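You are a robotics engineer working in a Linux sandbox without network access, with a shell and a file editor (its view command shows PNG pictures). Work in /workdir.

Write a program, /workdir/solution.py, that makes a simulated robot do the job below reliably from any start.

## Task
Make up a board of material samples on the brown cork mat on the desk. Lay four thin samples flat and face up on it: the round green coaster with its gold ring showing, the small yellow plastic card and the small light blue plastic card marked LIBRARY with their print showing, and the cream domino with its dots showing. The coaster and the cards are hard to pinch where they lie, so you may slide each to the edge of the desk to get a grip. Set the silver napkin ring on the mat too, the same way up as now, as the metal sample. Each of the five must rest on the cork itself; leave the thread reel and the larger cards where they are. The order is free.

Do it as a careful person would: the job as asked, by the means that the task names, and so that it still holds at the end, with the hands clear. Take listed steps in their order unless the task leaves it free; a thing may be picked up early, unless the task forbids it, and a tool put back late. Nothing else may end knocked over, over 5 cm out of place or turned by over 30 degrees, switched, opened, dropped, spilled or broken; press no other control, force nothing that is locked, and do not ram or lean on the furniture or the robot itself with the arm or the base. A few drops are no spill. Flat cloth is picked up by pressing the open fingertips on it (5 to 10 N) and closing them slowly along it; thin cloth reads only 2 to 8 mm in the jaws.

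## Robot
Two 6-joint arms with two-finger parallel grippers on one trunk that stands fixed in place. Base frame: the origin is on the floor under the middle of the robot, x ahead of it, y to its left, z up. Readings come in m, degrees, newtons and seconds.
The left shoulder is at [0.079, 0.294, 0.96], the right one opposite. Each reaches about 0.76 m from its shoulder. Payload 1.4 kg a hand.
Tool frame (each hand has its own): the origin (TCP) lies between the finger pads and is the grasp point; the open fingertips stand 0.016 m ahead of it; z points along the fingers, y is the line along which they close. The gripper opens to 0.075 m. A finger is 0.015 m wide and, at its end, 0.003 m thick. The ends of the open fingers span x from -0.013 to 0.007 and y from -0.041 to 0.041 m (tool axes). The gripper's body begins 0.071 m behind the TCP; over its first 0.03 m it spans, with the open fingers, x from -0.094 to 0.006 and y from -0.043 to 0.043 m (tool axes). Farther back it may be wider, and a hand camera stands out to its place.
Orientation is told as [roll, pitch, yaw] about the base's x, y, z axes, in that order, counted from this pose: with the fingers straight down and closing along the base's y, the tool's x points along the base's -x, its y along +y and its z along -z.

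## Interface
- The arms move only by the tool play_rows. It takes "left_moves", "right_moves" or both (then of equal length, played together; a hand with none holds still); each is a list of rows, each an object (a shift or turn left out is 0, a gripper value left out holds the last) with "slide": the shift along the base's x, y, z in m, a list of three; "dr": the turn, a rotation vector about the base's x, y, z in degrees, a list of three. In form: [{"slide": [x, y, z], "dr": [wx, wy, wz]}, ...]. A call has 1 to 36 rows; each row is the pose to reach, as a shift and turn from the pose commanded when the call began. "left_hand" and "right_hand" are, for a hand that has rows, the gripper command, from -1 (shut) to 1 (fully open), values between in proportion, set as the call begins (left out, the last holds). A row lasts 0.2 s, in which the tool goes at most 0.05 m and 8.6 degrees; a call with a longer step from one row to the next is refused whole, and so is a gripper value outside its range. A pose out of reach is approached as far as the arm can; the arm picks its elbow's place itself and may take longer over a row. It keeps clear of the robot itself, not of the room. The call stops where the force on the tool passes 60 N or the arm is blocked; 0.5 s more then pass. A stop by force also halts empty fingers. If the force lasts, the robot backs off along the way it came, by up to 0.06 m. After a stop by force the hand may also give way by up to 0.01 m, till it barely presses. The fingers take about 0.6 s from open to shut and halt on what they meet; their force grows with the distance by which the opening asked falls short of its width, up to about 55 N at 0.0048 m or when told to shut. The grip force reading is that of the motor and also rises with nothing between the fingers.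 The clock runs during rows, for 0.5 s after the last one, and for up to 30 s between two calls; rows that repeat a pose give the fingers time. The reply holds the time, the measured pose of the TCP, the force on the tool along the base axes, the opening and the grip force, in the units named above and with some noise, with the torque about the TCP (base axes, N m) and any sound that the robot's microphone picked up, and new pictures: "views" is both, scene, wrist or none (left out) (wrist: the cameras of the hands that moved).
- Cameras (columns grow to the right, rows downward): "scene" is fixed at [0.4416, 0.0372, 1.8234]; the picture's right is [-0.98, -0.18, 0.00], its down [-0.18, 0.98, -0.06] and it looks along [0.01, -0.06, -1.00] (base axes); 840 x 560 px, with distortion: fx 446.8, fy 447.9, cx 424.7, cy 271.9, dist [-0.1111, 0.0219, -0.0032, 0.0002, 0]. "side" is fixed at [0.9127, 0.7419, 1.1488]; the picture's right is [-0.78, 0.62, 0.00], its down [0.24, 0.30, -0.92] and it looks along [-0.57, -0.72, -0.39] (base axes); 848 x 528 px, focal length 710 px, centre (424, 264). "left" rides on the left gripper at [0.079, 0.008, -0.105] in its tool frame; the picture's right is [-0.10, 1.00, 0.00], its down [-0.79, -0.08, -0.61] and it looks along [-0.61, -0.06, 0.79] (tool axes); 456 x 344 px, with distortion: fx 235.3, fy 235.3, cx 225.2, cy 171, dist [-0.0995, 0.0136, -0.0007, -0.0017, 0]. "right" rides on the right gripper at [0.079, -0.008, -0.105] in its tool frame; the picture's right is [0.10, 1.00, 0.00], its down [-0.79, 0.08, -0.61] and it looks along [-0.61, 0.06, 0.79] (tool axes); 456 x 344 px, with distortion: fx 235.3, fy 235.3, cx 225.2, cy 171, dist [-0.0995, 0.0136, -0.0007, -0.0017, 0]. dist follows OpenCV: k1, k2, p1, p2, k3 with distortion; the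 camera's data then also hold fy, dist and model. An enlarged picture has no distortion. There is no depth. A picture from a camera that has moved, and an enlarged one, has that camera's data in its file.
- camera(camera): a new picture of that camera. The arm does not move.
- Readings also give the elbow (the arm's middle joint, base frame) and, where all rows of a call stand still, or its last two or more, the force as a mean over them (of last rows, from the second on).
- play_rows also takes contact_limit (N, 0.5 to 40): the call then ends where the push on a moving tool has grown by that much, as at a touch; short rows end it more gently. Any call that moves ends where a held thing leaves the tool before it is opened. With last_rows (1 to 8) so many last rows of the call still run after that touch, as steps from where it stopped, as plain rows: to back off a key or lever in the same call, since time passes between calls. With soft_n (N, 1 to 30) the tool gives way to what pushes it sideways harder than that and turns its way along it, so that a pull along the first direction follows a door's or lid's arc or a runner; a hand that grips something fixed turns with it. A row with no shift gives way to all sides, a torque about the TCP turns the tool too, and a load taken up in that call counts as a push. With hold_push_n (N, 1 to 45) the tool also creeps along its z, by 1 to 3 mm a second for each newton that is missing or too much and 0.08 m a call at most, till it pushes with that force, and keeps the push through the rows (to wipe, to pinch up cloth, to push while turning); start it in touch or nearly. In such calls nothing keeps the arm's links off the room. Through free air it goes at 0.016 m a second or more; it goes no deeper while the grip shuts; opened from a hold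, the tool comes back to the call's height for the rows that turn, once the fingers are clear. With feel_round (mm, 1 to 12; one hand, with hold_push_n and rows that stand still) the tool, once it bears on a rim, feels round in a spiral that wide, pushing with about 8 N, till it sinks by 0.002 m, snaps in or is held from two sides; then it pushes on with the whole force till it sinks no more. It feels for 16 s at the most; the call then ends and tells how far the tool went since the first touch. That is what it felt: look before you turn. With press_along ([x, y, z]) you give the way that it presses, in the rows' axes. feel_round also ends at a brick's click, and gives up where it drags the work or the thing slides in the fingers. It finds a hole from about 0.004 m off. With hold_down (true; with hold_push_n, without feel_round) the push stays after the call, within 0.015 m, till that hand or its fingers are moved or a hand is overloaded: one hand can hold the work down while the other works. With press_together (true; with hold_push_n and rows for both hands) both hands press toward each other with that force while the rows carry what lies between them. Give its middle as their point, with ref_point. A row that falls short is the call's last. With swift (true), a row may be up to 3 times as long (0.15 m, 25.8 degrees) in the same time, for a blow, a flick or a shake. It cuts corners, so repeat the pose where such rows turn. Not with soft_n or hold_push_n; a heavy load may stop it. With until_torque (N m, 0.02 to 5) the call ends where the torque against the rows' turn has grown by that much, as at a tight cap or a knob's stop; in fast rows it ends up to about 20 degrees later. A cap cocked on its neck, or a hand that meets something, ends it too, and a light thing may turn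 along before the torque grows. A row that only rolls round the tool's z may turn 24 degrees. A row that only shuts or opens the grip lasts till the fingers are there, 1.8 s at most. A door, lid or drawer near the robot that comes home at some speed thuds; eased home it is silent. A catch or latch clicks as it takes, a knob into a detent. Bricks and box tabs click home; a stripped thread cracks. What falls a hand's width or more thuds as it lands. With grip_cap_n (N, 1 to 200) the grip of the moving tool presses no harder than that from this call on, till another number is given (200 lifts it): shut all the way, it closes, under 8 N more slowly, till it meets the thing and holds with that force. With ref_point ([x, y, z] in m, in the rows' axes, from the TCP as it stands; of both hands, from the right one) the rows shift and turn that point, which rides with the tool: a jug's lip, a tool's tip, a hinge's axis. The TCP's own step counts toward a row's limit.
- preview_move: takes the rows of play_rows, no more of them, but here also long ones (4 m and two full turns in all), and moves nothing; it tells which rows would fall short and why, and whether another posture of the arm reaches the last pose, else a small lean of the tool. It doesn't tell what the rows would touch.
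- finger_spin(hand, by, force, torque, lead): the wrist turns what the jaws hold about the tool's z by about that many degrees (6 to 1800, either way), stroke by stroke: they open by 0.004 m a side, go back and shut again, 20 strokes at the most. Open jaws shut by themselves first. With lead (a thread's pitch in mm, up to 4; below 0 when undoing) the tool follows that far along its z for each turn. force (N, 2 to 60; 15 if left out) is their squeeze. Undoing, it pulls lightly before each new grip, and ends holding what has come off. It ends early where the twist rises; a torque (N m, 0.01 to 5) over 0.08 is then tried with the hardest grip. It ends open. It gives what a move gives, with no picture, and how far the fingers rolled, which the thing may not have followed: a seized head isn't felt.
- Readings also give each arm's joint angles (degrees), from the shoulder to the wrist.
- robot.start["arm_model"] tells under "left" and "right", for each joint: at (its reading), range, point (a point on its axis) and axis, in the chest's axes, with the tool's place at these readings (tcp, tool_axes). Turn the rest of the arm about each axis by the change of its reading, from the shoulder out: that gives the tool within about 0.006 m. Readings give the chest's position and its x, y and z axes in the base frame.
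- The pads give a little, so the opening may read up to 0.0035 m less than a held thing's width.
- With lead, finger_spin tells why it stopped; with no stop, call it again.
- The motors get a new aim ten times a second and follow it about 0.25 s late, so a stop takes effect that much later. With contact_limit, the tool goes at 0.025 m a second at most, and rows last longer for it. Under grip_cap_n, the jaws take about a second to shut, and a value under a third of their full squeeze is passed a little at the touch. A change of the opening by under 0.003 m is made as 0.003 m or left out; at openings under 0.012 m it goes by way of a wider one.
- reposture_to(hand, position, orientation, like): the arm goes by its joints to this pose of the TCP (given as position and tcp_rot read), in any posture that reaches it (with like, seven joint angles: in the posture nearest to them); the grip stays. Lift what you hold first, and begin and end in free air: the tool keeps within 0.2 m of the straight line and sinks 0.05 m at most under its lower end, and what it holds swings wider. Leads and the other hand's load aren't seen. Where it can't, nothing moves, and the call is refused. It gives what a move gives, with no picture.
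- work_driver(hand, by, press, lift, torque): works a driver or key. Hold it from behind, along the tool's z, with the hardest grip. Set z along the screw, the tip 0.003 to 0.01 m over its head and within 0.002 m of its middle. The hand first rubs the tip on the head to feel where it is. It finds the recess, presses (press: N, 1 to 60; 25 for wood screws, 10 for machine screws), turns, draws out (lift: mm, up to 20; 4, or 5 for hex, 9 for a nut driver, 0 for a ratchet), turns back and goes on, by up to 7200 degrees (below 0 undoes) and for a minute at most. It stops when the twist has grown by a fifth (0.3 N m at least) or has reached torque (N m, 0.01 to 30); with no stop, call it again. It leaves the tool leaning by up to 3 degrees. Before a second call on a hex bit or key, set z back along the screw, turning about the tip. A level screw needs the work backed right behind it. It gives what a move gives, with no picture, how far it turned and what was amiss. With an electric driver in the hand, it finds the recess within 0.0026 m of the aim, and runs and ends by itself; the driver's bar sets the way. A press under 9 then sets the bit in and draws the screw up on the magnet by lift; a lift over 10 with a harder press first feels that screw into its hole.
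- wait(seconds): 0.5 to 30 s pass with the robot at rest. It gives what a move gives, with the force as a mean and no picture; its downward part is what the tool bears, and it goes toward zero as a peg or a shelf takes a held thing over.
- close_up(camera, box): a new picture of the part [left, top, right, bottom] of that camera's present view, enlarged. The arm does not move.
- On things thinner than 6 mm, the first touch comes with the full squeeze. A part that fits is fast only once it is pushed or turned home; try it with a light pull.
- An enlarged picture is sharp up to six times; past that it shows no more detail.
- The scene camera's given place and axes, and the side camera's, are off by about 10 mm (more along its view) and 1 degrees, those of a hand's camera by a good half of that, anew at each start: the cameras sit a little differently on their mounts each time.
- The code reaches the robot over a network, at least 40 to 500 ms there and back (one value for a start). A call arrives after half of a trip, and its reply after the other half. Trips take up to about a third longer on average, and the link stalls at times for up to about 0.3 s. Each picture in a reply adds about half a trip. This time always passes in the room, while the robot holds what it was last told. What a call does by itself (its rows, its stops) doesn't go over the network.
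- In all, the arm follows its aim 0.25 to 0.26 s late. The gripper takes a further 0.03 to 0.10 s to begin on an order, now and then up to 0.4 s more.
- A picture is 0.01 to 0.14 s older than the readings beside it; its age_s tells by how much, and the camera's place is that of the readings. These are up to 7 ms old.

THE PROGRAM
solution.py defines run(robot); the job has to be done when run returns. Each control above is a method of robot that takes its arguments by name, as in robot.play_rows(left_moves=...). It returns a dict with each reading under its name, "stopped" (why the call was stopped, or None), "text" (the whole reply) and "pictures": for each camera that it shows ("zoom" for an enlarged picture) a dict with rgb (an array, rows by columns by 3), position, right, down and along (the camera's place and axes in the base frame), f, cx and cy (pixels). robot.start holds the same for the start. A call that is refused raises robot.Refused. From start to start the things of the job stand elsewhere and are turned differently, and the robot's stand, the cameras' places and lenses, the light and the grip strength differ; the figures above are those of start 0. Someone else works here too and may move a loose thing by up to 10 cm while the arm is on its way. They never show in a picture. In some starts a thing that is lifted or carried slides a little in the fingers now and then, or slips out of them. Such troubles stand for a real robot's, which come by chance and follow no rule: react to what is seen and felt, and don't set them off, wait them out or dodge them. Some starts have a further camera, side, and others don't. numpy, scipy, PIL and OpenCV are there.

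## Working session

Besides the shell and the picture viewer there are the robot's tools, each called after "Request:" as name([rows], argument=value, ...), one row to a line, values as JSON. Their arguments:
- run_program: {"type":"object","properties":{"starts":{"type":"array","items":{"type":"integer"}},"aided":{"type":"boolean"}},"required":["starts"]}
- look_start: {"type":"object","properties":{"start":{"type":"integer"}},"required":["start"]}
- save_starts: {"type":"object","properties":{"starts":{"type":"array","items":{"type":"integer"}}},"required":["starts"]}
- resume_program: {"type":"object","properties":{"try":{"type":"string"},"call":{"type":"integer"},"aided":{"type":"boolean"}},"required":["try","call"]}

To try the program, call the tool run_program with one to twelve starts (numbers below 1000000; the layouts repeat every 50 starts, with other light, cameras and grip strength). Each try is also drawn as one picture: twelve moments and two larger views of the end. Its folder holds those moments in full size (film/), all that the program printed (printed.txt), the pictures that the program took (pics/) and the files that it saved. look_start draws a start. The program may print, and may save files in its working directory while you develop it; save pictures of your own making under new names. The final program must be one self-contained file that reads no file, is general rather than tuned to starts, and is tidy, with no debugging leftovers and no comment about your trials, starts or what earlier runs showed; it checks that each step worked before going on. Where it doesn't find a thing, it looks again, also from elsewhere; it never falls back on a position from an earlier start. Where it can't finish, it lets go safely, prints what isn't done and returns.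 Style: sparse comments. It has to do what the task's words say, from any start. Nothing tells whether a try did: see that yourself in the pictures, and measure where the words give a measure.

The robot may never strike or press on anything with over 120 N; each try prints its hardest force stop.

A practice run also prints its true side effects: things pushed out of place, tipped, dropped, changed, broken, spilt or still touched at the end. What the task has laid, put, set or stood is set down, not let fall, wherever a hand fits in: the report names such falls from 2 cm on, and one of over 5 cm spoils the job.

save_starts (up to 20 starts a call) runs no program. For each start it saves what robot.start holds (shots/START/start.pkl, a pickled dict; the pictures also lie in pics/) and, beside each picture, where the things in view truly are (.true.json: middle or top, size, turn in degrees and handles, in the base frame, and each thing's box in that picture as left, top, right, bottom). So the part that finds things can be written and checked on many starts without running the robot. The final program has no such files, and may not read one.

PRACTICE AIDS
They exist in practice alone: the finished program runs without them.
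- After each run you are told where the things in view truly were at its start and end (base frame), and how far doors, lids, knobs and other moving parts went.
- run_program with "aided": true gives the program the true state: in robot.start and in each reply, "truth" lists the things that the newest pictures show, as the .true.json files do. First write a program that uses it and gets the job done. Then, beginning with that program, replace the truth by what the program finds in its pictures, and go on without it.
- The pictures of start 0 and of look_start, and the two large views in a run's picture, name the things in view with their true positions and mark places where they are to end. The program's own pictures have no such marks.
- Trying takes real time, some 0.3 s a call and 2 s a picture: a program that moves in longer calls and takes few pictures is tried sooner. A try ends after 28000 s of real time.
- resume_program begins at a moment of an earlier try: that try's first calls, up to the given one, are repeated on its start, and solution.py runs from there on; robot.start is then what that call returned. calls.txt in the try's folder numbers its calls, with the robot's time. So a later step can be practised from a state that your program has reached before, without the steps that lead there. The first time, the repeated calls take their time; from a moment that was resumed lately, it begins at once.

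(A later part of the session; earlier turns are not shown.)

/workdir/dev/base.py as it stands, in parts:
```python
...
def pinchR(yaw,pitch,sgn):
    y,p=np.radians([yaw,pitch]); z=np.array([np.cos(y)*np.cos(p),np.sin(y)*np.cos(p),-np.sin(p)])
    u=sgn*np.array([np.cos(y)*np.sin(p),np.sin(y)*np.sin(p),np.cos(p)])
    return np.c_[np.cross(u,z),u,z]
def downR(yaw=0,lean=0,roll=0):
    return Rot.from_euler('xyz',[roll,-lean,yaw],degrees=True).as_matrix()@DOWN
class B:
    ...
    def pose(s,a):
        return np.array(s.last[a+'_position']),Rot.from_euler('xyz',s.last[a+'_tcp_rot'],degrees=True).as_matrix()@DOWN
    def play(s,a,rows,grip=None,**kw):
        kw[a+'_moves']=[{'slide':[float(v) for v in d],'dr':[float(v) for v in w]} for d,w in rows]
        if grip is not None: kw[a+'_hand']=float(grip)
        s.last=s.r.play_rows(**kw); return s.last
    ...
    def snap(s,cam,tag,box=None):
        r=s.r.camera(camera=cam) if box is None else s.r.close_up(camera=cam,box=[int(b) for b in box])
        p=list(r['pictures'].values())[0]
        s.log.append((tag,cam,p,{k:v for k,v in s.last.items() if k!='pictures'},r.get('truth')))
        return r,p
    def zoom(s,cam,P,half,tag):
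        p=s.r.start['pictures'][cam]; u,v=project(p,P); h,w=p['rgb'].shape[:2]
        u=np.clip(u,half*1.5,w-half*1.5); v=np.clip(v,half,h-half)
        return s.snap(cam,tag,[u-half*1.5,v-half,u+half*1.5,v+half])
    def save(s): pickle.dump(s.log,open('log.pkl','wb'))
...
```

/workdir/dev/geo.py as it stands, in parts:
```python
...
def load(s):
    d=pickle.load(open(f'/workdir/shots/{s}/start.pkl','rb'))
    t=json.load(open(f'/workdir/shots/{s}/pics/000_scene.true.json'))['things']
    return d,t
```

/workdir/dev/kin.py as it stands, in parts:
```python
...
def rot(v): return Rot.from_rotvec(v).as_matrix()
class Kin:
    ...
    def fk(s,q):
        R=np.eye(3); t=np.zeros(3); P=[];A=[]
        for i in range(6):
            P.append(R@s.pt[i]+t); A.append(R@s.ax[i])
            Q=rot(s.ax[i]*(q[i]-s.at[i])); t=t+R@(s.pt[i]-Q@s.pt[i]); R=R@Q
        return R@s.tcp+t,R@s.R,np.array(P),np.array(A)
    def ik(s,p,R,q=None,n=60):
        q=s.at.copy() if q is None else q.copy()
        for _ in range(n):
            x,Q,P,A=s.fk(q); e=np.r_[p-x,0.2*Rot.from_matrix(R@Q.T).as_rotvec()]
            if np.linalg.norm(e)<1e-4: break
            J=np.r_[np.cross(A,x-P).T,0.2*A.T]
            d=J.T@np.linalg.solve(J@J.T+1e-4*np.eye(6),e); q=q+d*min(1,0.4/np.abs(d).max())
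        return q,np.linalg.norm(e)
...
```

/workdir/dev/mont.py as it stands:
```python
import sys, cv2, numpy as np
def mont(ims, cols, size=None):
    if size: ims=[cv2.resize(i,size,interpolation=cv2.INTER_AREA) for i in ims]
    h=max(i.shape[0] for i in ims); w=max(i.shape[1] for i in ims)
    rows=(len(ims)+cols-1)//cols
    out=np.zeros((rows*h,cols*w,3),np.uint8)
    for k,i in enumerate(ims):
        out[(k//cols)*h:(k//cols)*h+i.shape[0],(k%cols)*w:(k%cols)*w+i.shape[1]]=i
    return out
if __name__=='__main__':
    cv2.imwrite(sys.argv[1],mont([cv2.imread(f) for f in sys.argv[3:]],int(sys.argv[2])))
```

Request:
run_program(starts=[0], aided=true)

```text
start 0: the program ran to its end; ended at 54 s after 61 calls; force stops 0; side effects: none; picture: runs/003_start0/film.png
truly, at the start (base frame, m): coaster middle [0.555, -0.132, 0.739], turned 90.0 degrees; cork mat middle [0.533, 0.127, 0.739], turned -84.0 degrees; expired card middle [0.526, -0.356, 0.736], turned 12.0 degrees; expired card middle [0.462, 0.38, 0.736], turned 26.0 degrees; domino middle [0.706, -0.109, 0.74], turned 115.0 degrees; napkin ring middle [0.593, 0.345, 0.75], turned 139.0 degrees
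truly, at the end (base frame, m): coaster middle [0.555, -0.132, 0.739], turned 90.0 degrees; cork mat middle [0.533, 0.127, 0.739], turned -84.0 degrees; expired card middle [0.526, -0.356, 0.736], turned 12.0 degrees; expired card middle [0.462, 0.38, 0.736], turned 26.0 degrees; domino middle [0.706, -0.109, 0.74], turned 115.0 degrees; napkin ring middle [0.593, 0.345, 0.75], turned 139.0 degrees; rechargeable battery middle [0.716, 0.401, 0.76], turned -86.0 degrees; rechargeable battery middle [0.712, 0.451, 0.76], turned -86.0 degrees; rechargeable battery middle [0.761, 0.404, 0.76], turned -86.0 degrees; mobile phone middle [0.779, 0.285, 0.74], turned -86.0 degrees; rechargeable battery middle [0.757, 0.454, 0.76], turned -86.0 degrees; blunt pencil middle [0.797, 0.166, 0.739], turned -172.0 degrees; laminating pouch middle [0.721, 0.552, 0.736], turned -86.0 degrees; battery tester test button middle [0.84, 0.419, 0.772], slid to -0.0 (shut 0.0, open 0.002); blunt pencil middle [0.801, 0.116, 0.739], turned -179.0 degrees; battery tester middle [0.838, 0.439, 0.753], turned -86.0 degrees
truly, parts that move: label printer power button slides from 0 (shut) to 2 (open) mm: -0 at the start, -0 to -0 on the way, -0 at the end; label printer z key slides from 0 (shut) to 2 (open) mm: -0 at the start, -0 to -0 on the way, -0 at the end; battery tester test button slides from 0 (shut) to 2 (open) mm: -0 at the start, -0 to -0 on the way, -0 at the end
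014, 0.763]
left_tcp_rot: [0.1, 0.5, 0.4]
left_contact_force: [0.3, -0.5, -1.3]
left_wrist_torque: [0.09, -0.03, -0.07]
left_gripper_width: 0.0
left_grasp_force: 40.3
left_joint angles: [-0.1, 59.9, 0.0, 64.7, 56.0, 90.1, 0.3]
left_elbow: [0.3081, 0.3011, 1.0929]
right_position: [0.3479, -0.5079, 0.9196]
right_tcp_rot: [-0.7, -0.1, -0.3]
right_contact_force: [1.0, -0.6, -0.8]
right_wrist_torque: [0.0, 0.01, -0.02]
right_gripper_width: 0.075
right_grasp_force: 0.0
right_joint angles: [-31.9, 27.0, 0.0, 84.7, 67.8, 90.6, -31.5]
right_elbow: [0.179, -0.374, 1.1949]
left joints allow a turn about the tool's z of: [120.0, -120.0]
chest position: [-0.0001, -0.0001, 0.96]
chest axes: [[1.0, 0.0, 0.0], [0.0, 1.0, 0.0], [0.0, 0.0, 1.0]]
stopped in row 3 (left hand): the force on the tool changed by as much as was asked; the commanded pose now lies on the row's line, as far along as the tool got
dn 41.2 [0.4995, 0.3008, 0.7634] [0.0, 0.2, 0.4] F [-6.2, -0.1, 0.7] T [0.02, 0.05, -0.02] w 0.0 40.7 None
dn 42.0 [0.5006, 0.2995, 0.7617] [0.0, 0.1, 0.3] F [1.0, 0.7, 0.2] T [0.04, 0.04, -0.08] w 0.0 40.7 None
dn 42.8 [0.5, 0.3003, 0.7566] [0.0, 0.3, 0.4] F [-6.3, -0.1, 1.0] T [-0.01, 0.03, -0.03] w 0.0 41.0 None
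dn 43.6 [0.5003, 0.3003, 0.7524] [0.0, 0.3, 0.4] F [-7.1, 0.1, 1.3] T [0.04, 0.03, -0.03] w 0.0 40.5 None
dn 44.5 [0.5008, 0.3, 0.7523] [0.0, 0.1, 0.4] F [0.5, -0.2, 3.5] T [0.03, -0.02, -0.07] w 0.0 40.8 None
up 45.3 [0.5007, 0.3003, 0.7525] [0.0, 0.2, 0.4] F [-1.3, -0.5, 0.4] T [-0.05, -0.04, -0.04] w 0.0 40.7 None
up 46.1 [0.5006, 0.3005, 0.7526] [0.0, 0.2, 0.5] F [0.2, -0.4, 0.7] T [0.0, -0.02, 0.0] w 0.0 40.6 None
up 47.0 [0.5004, 0.3007, 0.7528] [0.0, 0.2, 0.5] F [0.9, -0.4, 0.4] T [-0.01, -0.02, 0.02] w 0.0 40.4 None
up 47.8 [0.4979, 0.2995, 0.7534] [0.1, 0.9, 0.4] F [3.1, -0.2, -2.5] T [0.0, -0.06, -0.07] w 0.0 40.2 None
up 48.6 [0.4961, 0.3001, 0.7569] [0.1, 1.2, 0.4] F [2.1, -0.1, -2.0] T [0.03, -0.03, -0.05] w 0.0 40.3 None
up 49.4 [0.4954, 0.3003, 0.7598] [0.1, 1.5, 0.4] F [0.8, -0.3, -3.2] T [0.04, -0.03, -0.01] w 0.0 40.6 None
up 50.3 [0.4955, 0.3005, 0.7644] [0.1, 1.6, 0.4] F [-1.3, 0.1, -1.9] T [0.03, -0.04, -0.04] w 0.0 39.8 None
up 51.1 [0.4957, 0.3005, 0.7673] [0.1, 1.6, 0.5] F [-0.2, -0.4, -1.5] T [0.04, -0.01, -0.02] w 0.0 40.3 None
up 51.9 [0.4964, 0.301, 0.7721] [0.1, 1.6, 0.5] F [-3.0, 0.1, -2.2] T [0.04, -0.07, 0.01] w 0.0 40.1 None
up 52.7 [0.4971, 0.3004, 0.7768] [0.1, 1.5, 0.4] F [0.6, -0.2, -2.5] T [0.03, -0.03, -0.04] w 0.0 40.6 None
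```

```bash
cd /workdir; grep -v '^right_\|^chest\|^left_\|^up\|^dn' runs/003_start0/printed.txt | cut -c1-420; ls runs/003_start0 runs/003_start0/pics | tr '\n' ' '
```

```text
go left err mm [-0.4  1.8 -1.5] deg [0.3 0.6 0.4] F [-2.2, -2.4, -4.3] None t 2.0
time_s: 2.0
left joints allow a turn about the tool's z of: [90.0, -160.0]
taken ['stopped', 'text', 'taken', 'truth', 'pictures']
3.26 times; it has an f, cx and cy of its own {'position': array([0.4416, 0.0372, 1.8234]), 'right': array([-0.9833, -0.1821,  0.    ]), 'down': array([-0.1817,  0.9814, -0.0613]), 'along': array([ 0.0112, -0.0603, -0.9981]), 'f': 1458.6, 'cx': 569.5, 'cy': 537.2, 'age_s': 0.075, 'rgb': (564, 840, 3)}
2.60 times; it has an f, cx and cy of its own {'position': array([0.4416, 0.0372, 1.8234]), 'right': array([-0.9833, -0.1821,  0.    ]), 'down': array([-0.1817,  0.9814, -0.0613]), 'along': array([ 0.0112, -0.0603, -0.9981]), 'f': 1162.2, 'cx': 540.7, 'cy': 30.8, 'age_s': 0.064, 'rgb': (564, 840, 3)}
6.90 times; it has an f, cx and cy of its own {'position': array([0.4416, 0.0372, 1.8234]), 'right': array([-0.9833, -0.1821,  0.    ]), 'down': array([-0.1817,  0.9814, -0.0613]), 'along': array([ 0.0112, -0.0603, -0.9981]), 'f': 3082.4, 'cx': 312.6, 'cy': 1198.6, 'age_s': 0.063, 'rgb': (564, 840, 3)}
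{'position': array([0.1713, 0.4287, 1.0837]), 'right': array([0.0898, 0.996 , 0.0049]), 'down': array([ 0.7937, -0.0746,  0.6037]), 'along': array([ 0.6017, -0.0503, -0.7972]), 'f': 550.4, 'cx': 227.8, 'cy': 187.8, 'age_s': 0.029, 'rgb': (347, 456, 3)}
 5.2 [0.2495, 0.4216, 0.9786] [0.1, 0.6, 0.1] F [-1.3, -1.2, -1.5] T [0.11, -0.02, 0.03] w 0.038 0.1 None
 7.3 [0.2495, 0.4212, 0.9787] [0.0, 0.6, 0.2] F [-0.6, -0.2, -2.2] T [0.05, 0.02, 0.01] w 0.0 42.1 None
go left err mm [1.3 1.2 0.5] deg [-0.1 -1.1 -0.2] F [8.3, -1.1, 1.4] None t 11.1
go left err mm [0.3 1.1 3.3] deg [0.  0.  0.3] F [3.4, -0.7, 0.4] None t 12.1
go left err mm [-15.9  -2.8  25.8] deg [ 0.1 -0.2  0. ] F [-6.8, 1.2, 0.1] None t 13.5
go left err mm [-12.6  -2.2  18.1] deg [ 0.1 -0.4  0.1] F [-3.5, 0.2, 1.3] None t 14.3
go left err mm [-5.   3.4 -4.9] deg [0.4 1.1 0.2] F [-7.0, 1.3, 0.5] None t 16.4
go left err mm [ 0.3  0.3 -2.6] deg [ 0.1 -0.3  0. ] F [5.6, 0.1, -2.9] None t 17.2
go left err mm [-1.8 -1.3 -2.8] deg [  0.6  -0.4 -83.3] F [5.1, -0.5, -1.6] None t 18.4
go left err mm [-2.  -2.3  4.2] deg [  1.1  -1.5 -72.1] F [-4.4, 1.0, 1.2] None t 19.4
go left err mm [-53.9  48.3 -30.4] deg [ -3.2 -15.8 -26.4] F [3.8, -0.6, -1.5] None t 20.5
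go left err mm [-54.1  48.3 -30.7] deg [ -3.2 -15.7 -26.4] F [1.0, -0.1, -0.6] None t 21.3
go left err mm [-56.2 197.1 -34.7] deg [ 0.1 -0.5 -6.3] F [2.7, 0.3, -0.9] None t 22.3
go left err mm [-52.4 194.  -26.3] deg [ 0.  -1.7 -6. ] F [-2.0, 0.5, -0.5] None t 23.2
go left err mm [-2.4 -6.8 -7.4] deg [ 0.   1.3 -0.2] F [5.2, -0.1, -2.0] None t 24.8
go left err mm [ 2.5 -0.8  0.9] deg [ 0.1 -0.3  0.4] F [5.7, 0.2, -1.4] None t 25.6
go left err mm [-0.4  1.   1.7] deg [-0.3  1.1  0.3] F [4.3, -1.3, -1.1] None t 29.6
go left err mm [ 0.1 -0.6  0.9] deg [-0.2  0.   0.1] F [3.5, 0.7, -2.5] None t 30.4
go left err mm [-0.3 -1.5 -1.6] deg [14.9 24.2  4.4] F [0.7, -0.7, -1.5] None t 31.6
go left err mm [ 3.3 -0.1  7.3] deg [ 0.6 -1.4 -0. ] F [0.0, 0.8, 2.4] None t 33.0
go left err mm [-2.7  0.6 -1. ] deg [ 0.6 -0.8 -0.3] F [-7.1, -0.3, -0.5] None t 37.6
go left err mm [-3.6  1.4  0.9] deg [0.2 0.3 0.4] F [-5.5, 1.7, 2.0] None t 38.9
time_s: 40.2
left joints allow a turn about the tool's z of: [120.0, -120.0]
stopped in row 3 (left hand): the force on the tool changed by as much as was asked; the commanded pose now lies on the row's line, as far along as the tool got
runs/003_start0: calls.txt film film.png log.pkl pics printed.txt solution.py  runs/003_start0/pics: 000_left.json 000_left.png 000_right.json 000_right.png 000_scene.json 000_scene.png 000_side.json 000_side.png 002_scene.json 002_scene.png 003_zoom.json 003_zoom.png 004_zoom.json 004_zoom.png 005_zoom.json 005_zoom.png 006_zoom.json 006_zoom.png 007_zoom.json 007_zoom.png 009_zoom.json 009_zoom.png 012_zoom.json 012_zoom.png 016_left.json 016_left.png 020_left.json 020_left.png 023_left.json 023_left.png 027_left.json 027_left.png 030_left.json 030_left.png 033_left.json 033_left.png 037_left.json 037_left.png 041_left.json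 041_left.png 044_left.json 044_left.png 045_zoom.json 045_zoom.png 046_zoom.json 046_zoom.png 051_zoom.json 051_zoom.png 
```

```bash
cd /workdir; python3 -c "
import pickle
L=pickle.load(open('runs/003_start0/log.pkl','rb'))
for tag,cam,p,r,t in L:
    if tag=='pose': print(r['left_position'],r['left_joint angles'],[l for l in r['text'].split('\n') if not l.startswith(('left_','right_','chest','time'))])
"; sed -n 14,34p runs/003_start0/calls.txt | cut -c1-300; python3 dev/mont.py view/a.png 2 runs/003_start0/pics/{003,004,006,045,046,051}_zoom.png; python3 dev/mont.py view/b.png 4 runs/003_start0/pics/{007,009,012}_zoom.png runs/003_start0/pics/0[1-4]*_left.png
```

```text
[0.5003, 0.2511, 0.9033] [5.8, 55.2, 0.0, 41.1, 83.7, 90.0, 6.0] ["left joints allow a turn about the tool's z of: [130.0, -110.0]"]
[0.5374, 0.2478, 0.8381] [5.8, 75.3, 0.0, 16.5, 87.7, 90.1, 5.9] ['left hand out of reach, approached as far as the arm can: row 1 (row 1: joint 4 at its end (1 is at the shoulder); short by 0.025 m and 0.0 degrees)', "left joints allow a turn about the tool's z of: [120.0, -110.0]"]
[0.5503, 0.2503, 0.8174] [8.9, 76.4, 0.0, 19.2, 84.1, 90.2, -36.1] ["left joints allow a turn about the tool's z of: [80.0, 0.0]"]
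[0.548, 0.2477, 0.8242] [7.9, 76.6, 0.0, 17.0, 84.7, 90.2, -19.2] ['left hand out of reach, approached as far as the arm can: row 2 (row 2: joint 4 at its end (1 is at the shoulder); short by 0.002 m and 4.0 degrees)', "left joints allow a turn about the tool's z of: [0.0, -10.0]"]
[0.5459, 0.2483, 0.8193] [7.8, 76.4, 0.0, 18.6, 83.9, 90.2, -18.7] ["left hand out of reach, approached as far as the arm can: row 1 (row 1: the arm can't take that pose from this posture; short by 0.02 m and 8.0 degrees)", "left joints allow a turn about the tool's z of: [100.0, 0.0]"]
[0.5476, 0.244, 0.8237] [8.2, 76.2, 0.0, 17.9, 84.1, 90.2, -17.9] ['left hand out of reach, approached as far as the arm can: row 1 (row 1: joint 4 at its end (1 is at the shoulder); short by 0.029 m and 1.0 degrees)', "left joints allow a turn about the tool's z of: [100.0, 0.0]"]
[0.4725, 0.3492, 0.8009] [-6.2, 49.9, 0.0, 74.5, 55.4, 90.1, -5.7] ["left joints allow a turn about the tool's z of: [110.0, -130.0]"]
[0.4701, 0.2994, 0.8509] [-0.6, 14.1, 0.0, 127.6, 11.9, 75.0, -117.0] ["left joints allow a turn about the tool's z of: [0.0, -240.0]"]
[0.4733, 0.2999, 0.8573] [-10.7, 23.1, 0.0, 151.8, -52.4, 49.8, -113.8] ["left joints allow a turn about the tool's z of: [0.0, -240.0]"]
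14 12.1 s play_rows
15 12.2 s camera
16 13.5 s play_rows
17 14.3 s play_rows
18 14.5 s camera
19 16.4 s play_rows
20 17.2 s play_rows
21 17.3 s camera
22 18.4 s play_rows
23 19.4 s play_rows
24 19.5 s camera
25 20.5 s play_rows
26 21.3 s play_rows
27 21.4 s camera
28 22.3 s play_rows
29 23.2 s play_rows
30 23.3 s camera
31 24.8 s play_rows
32 25.6 s play_rows
33 25.7 s camera
34 29.6 s play_rows
```

View /workdir/view/a.png

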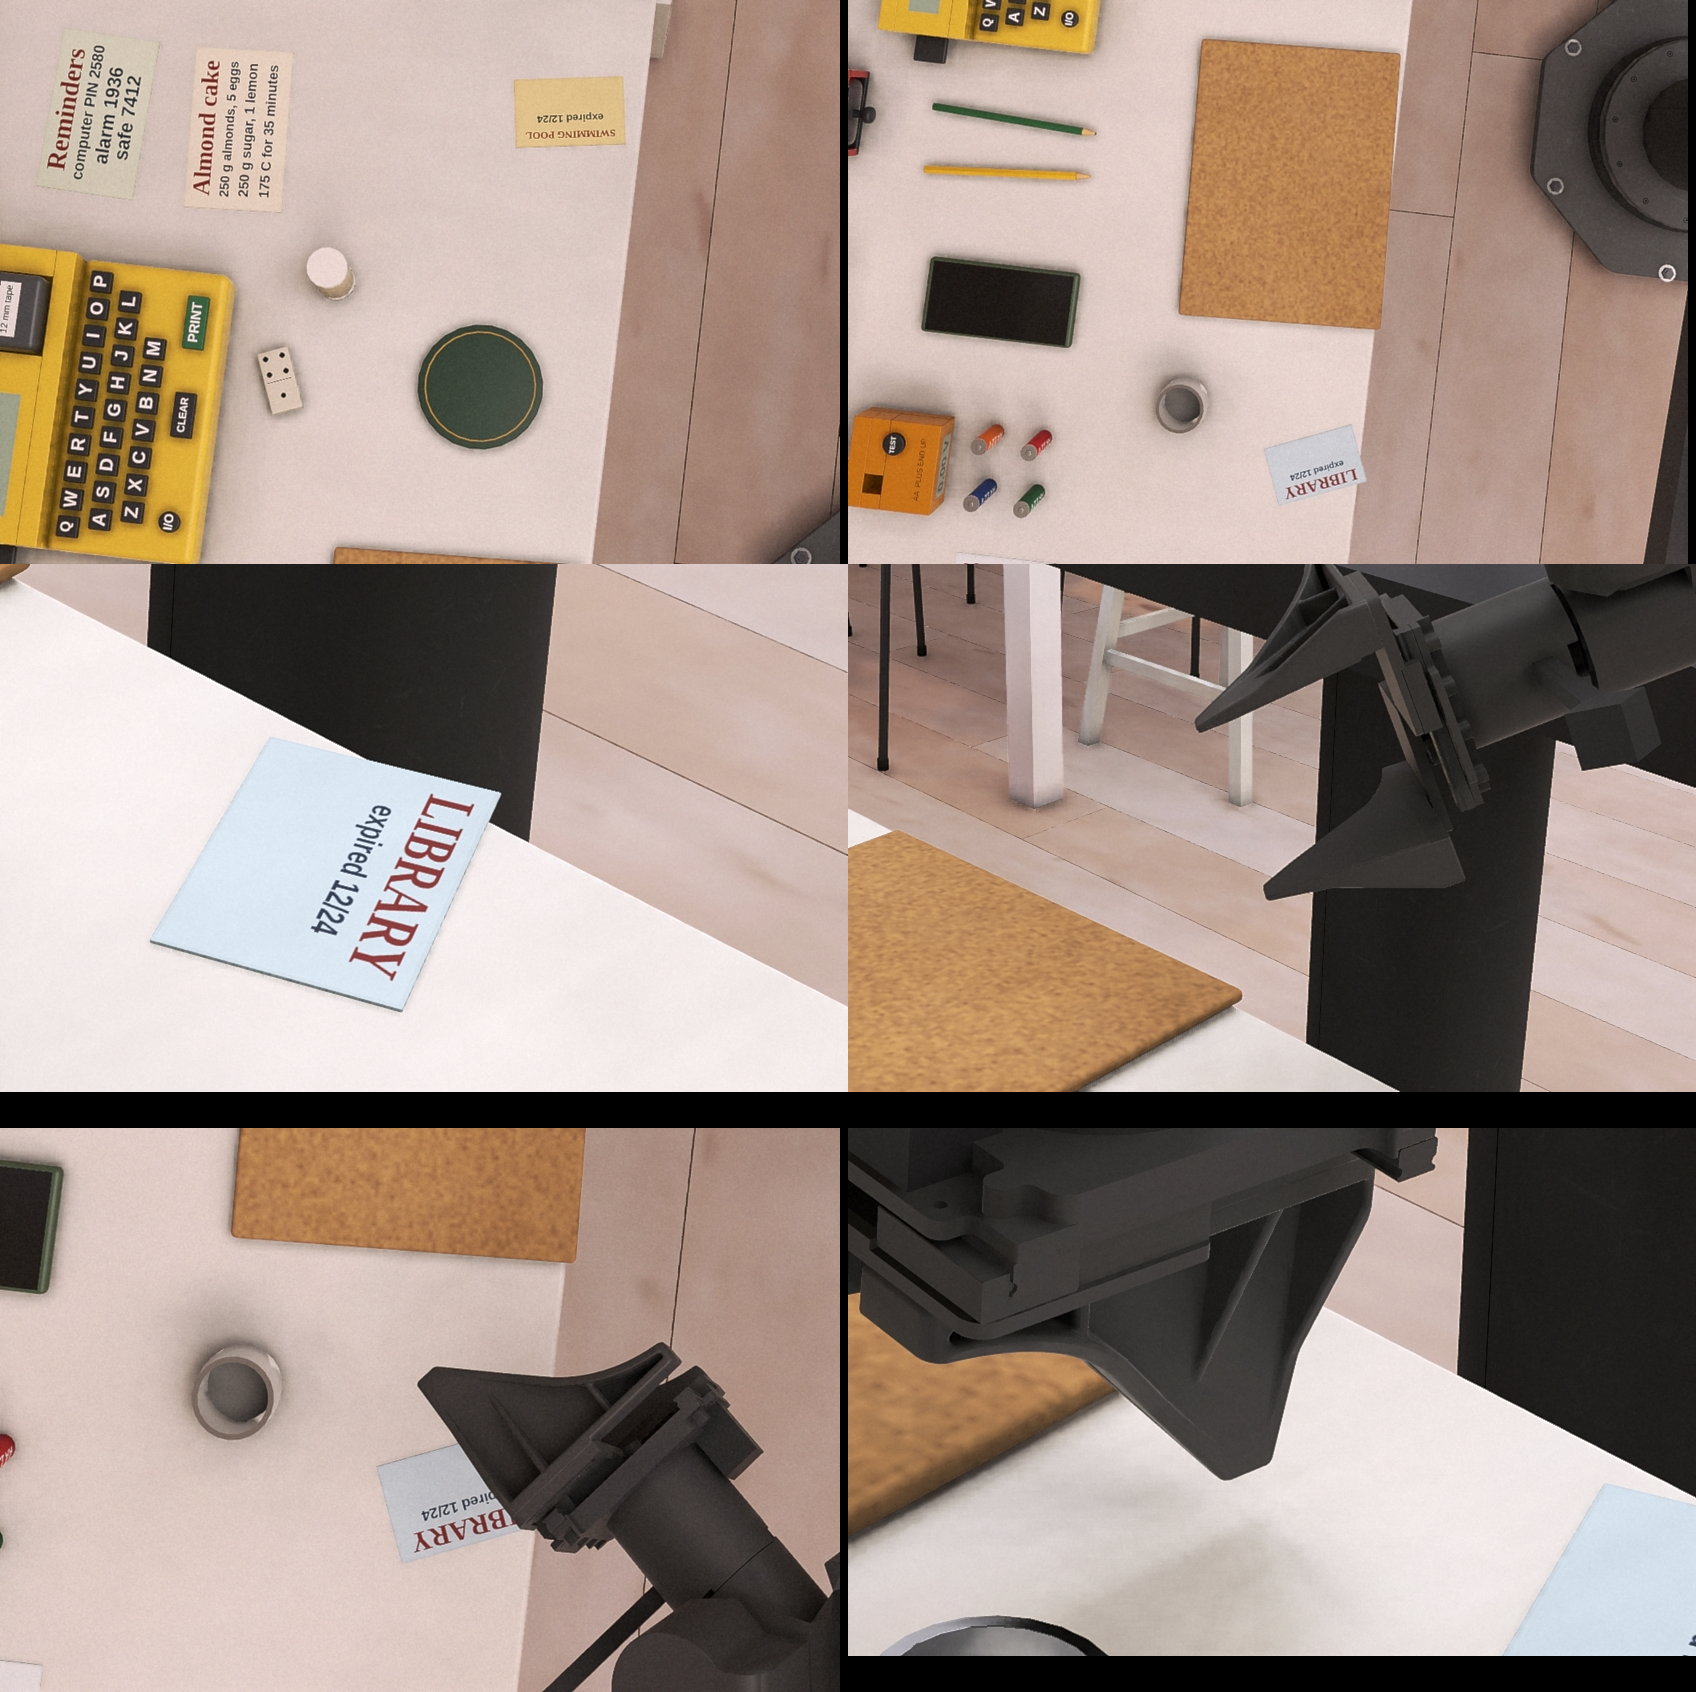

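View /workdir/view/b.png

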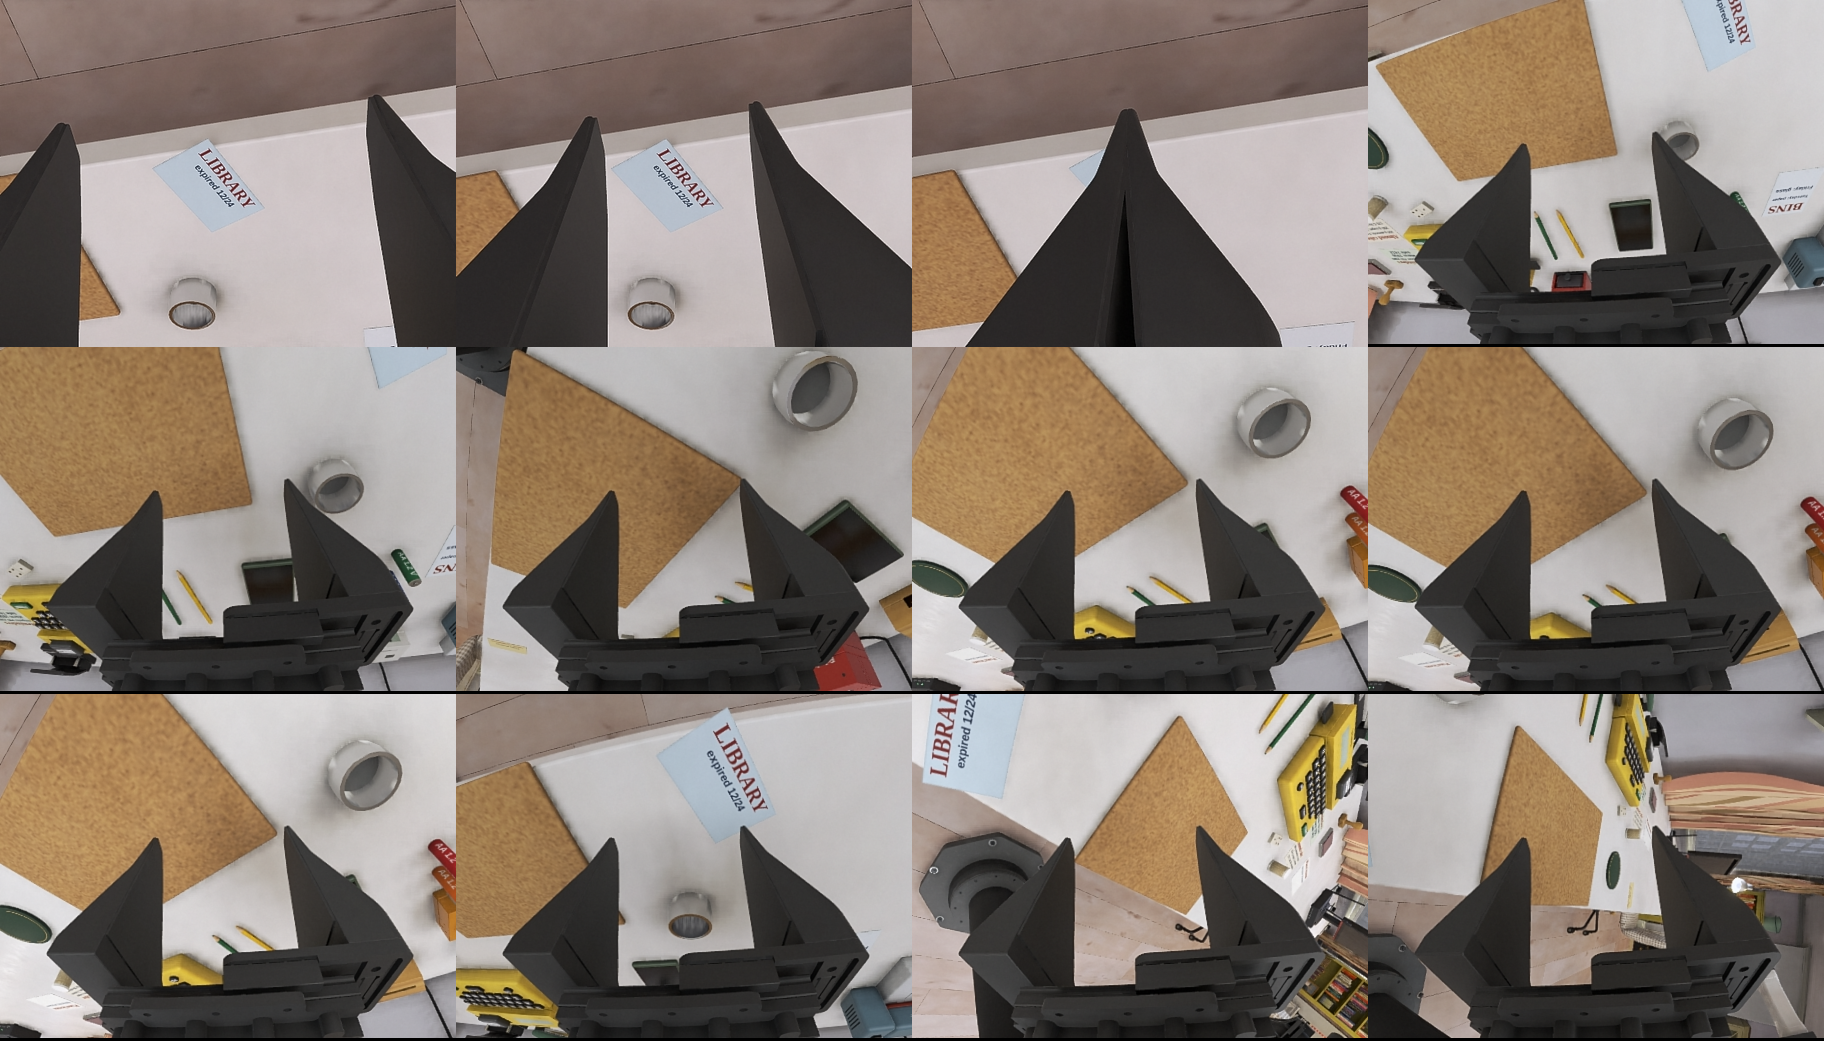

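```bash
cd /workdir; cat dev/base.py > dev/base2.py; sed -n '3,/^def pinchR/p' dev/kin.py | sed '$d' >> dev/base2.py; cat >> dev/base2.py <<'E'
class A:
    def __init__(s,b,a):
        s.b=b; s.a=a; s.K=Kin(b.r.start,a); s.q=s.K.at.copy(); s.p,s.R=s.K.fk(s.q)[:2]
    def solve(s,p,R):
        for q0 in (s.K.at,s.q):
            q,e=s.K.ik(np.array(p),R,q0)
            if e<1e-3 and np.minimum(q-s.K.rng[:,0],s.K.rng[:,1]-q).min()>0.04 and q[2]>0.42: return q
    def rows(s,poses,**kw):
        r=s.b.play(s.a,[(p-s.p,Rot.from_matrix(R@s.R.T).as_rotvec(degrees=True)) for p,R in poses],**kw)
        s.p,s.R=poses[-1]; s.q=s.K.ik(s.p,s.R,s.q)[0]
        x=[l for l in r['text'].split('\n') if not l.startswith(('left_','right_','chest','time')) and 'allow a turn' not in l]
        if x: print('  !!',x)
        return r
    def joint(s,q,**kw):
        for n in range(1,37):
            P=[s.K.fk(s.q+(q-s.q)*(1-np.cos(np.pi*k/n))/2)[:2] for k in range(n+1)]
            if all(np.linalg.norm(u[0]-v[0])<0.045 and Rot.from_matrix(u[1]@v[1].T).magnitude()<0.14 for u,v in zip(P,P[1:])): break
        else:
            s.joint((q+s.q)/2,**kw); return s.joint(q,**kw)
        return s.rows(P[1:],**kw)
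    def line(s,p,R=None,step=0.02,hold=0,**kw):
        p=np.array(p,float); R=s.R if R is None else R; w=Rot.from_matrix(R@s.R.T).as_rotvec()
        n=int(max(1,np.ceil(np.linalg.norm(p-s.p)/step),np.ceil(np.linalg.norm(w)/0.1)))
        return s.rows([(s.p+(p-s.p)*k/n,rot(w*k/n)@s.R) for k in range(1,n+1)]+[(p,R)]*hold,**kw)
    def err(s,tag=''):
        p,R=s.b.pose(s.a); r=s.b.last; a=s.a
        print(tag,a[0],p.round(4),'err',((p-s.p)*1000).round(1),Rot.from_matrix(R@s.R.T).as_rotvec(degrees=True).round(1),'F',r[a+'_contact_force'],'w',r[a+'_gripper_width'],r[a+'_grasp_force'])
E
cat dev/base2.py > solution.py; cat >> solution.py <<'E'
def run(robot):
    b=B(robot); rng=np.random.default_rng(1)
    T={t['name']:np.array(t['centre']) for t in robot.start['truth']} if isinstance(robot.start['truth'],list) else None
    m=T['cork mat']
    try:
        arms={a:A(b,a) for a in ('left','right')}
        home={a:arms[a].solve([0.22,0.45*s,0.97],downR(20*s)) for a,s in (('left',1),('right',-1))}
        for a in arms: arms[a].joint(home[a])
        b.snap('scene','full'); f=robot.start['pictures']['scene']['f']
        for y in (-0.36,-0.15,0.1,0.35): b.zoom('scene',[0.57,y+m[1]-0.08,0.735],f*0.17,'map')
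        for a,s in (('left',1),('right',-1)):
            h=arms[a]
            for k in range(26):
                while True:
                    if k%3==2:
                        R=pinchR(rng.uniform(-60,10)*s,rng.uniform(20,50),rng.choice([-1,1])); p=np.array([m[0]+rng.uniform(-0.16,-0.05),m[1]+s*rng.uniform(0.05,0.25),rng.uniform(0.85,0.89)])
                    else:
                        R=downR(rng.uniform(-60,30)*s,rng.uniform(0,40)); p=np.array([m[0]+rng.uniform(-0.1,0.12),m[1]+s*rng.uniform(-0.02,0.3),rng.uniform(0.84,0.93)])
                    q=h.solve(p,R)
                    if q is not None and min(h.K.fk(h.q+(q-h.q)*u)[0][2] for u in np.linspace(0,1,12))>0.835: break
                h.joint(q,grip=1); h.err(); b.snap(a,'pose'); b.log[-1][3]['cmd']=h.q.copy()
            h.joint(h.solve([0.5,0.36*s,0.86],downR(0,10)))
            for g in (1,0,-1):
                h.line(h.p,grip=g,hold=3); b.snap(a,'fing',[135,100,315,235]); b.snap(a,'fingfull')
            h.joint(home[a])
    finally:
        b.save()
E
```

```text
(no output)
```

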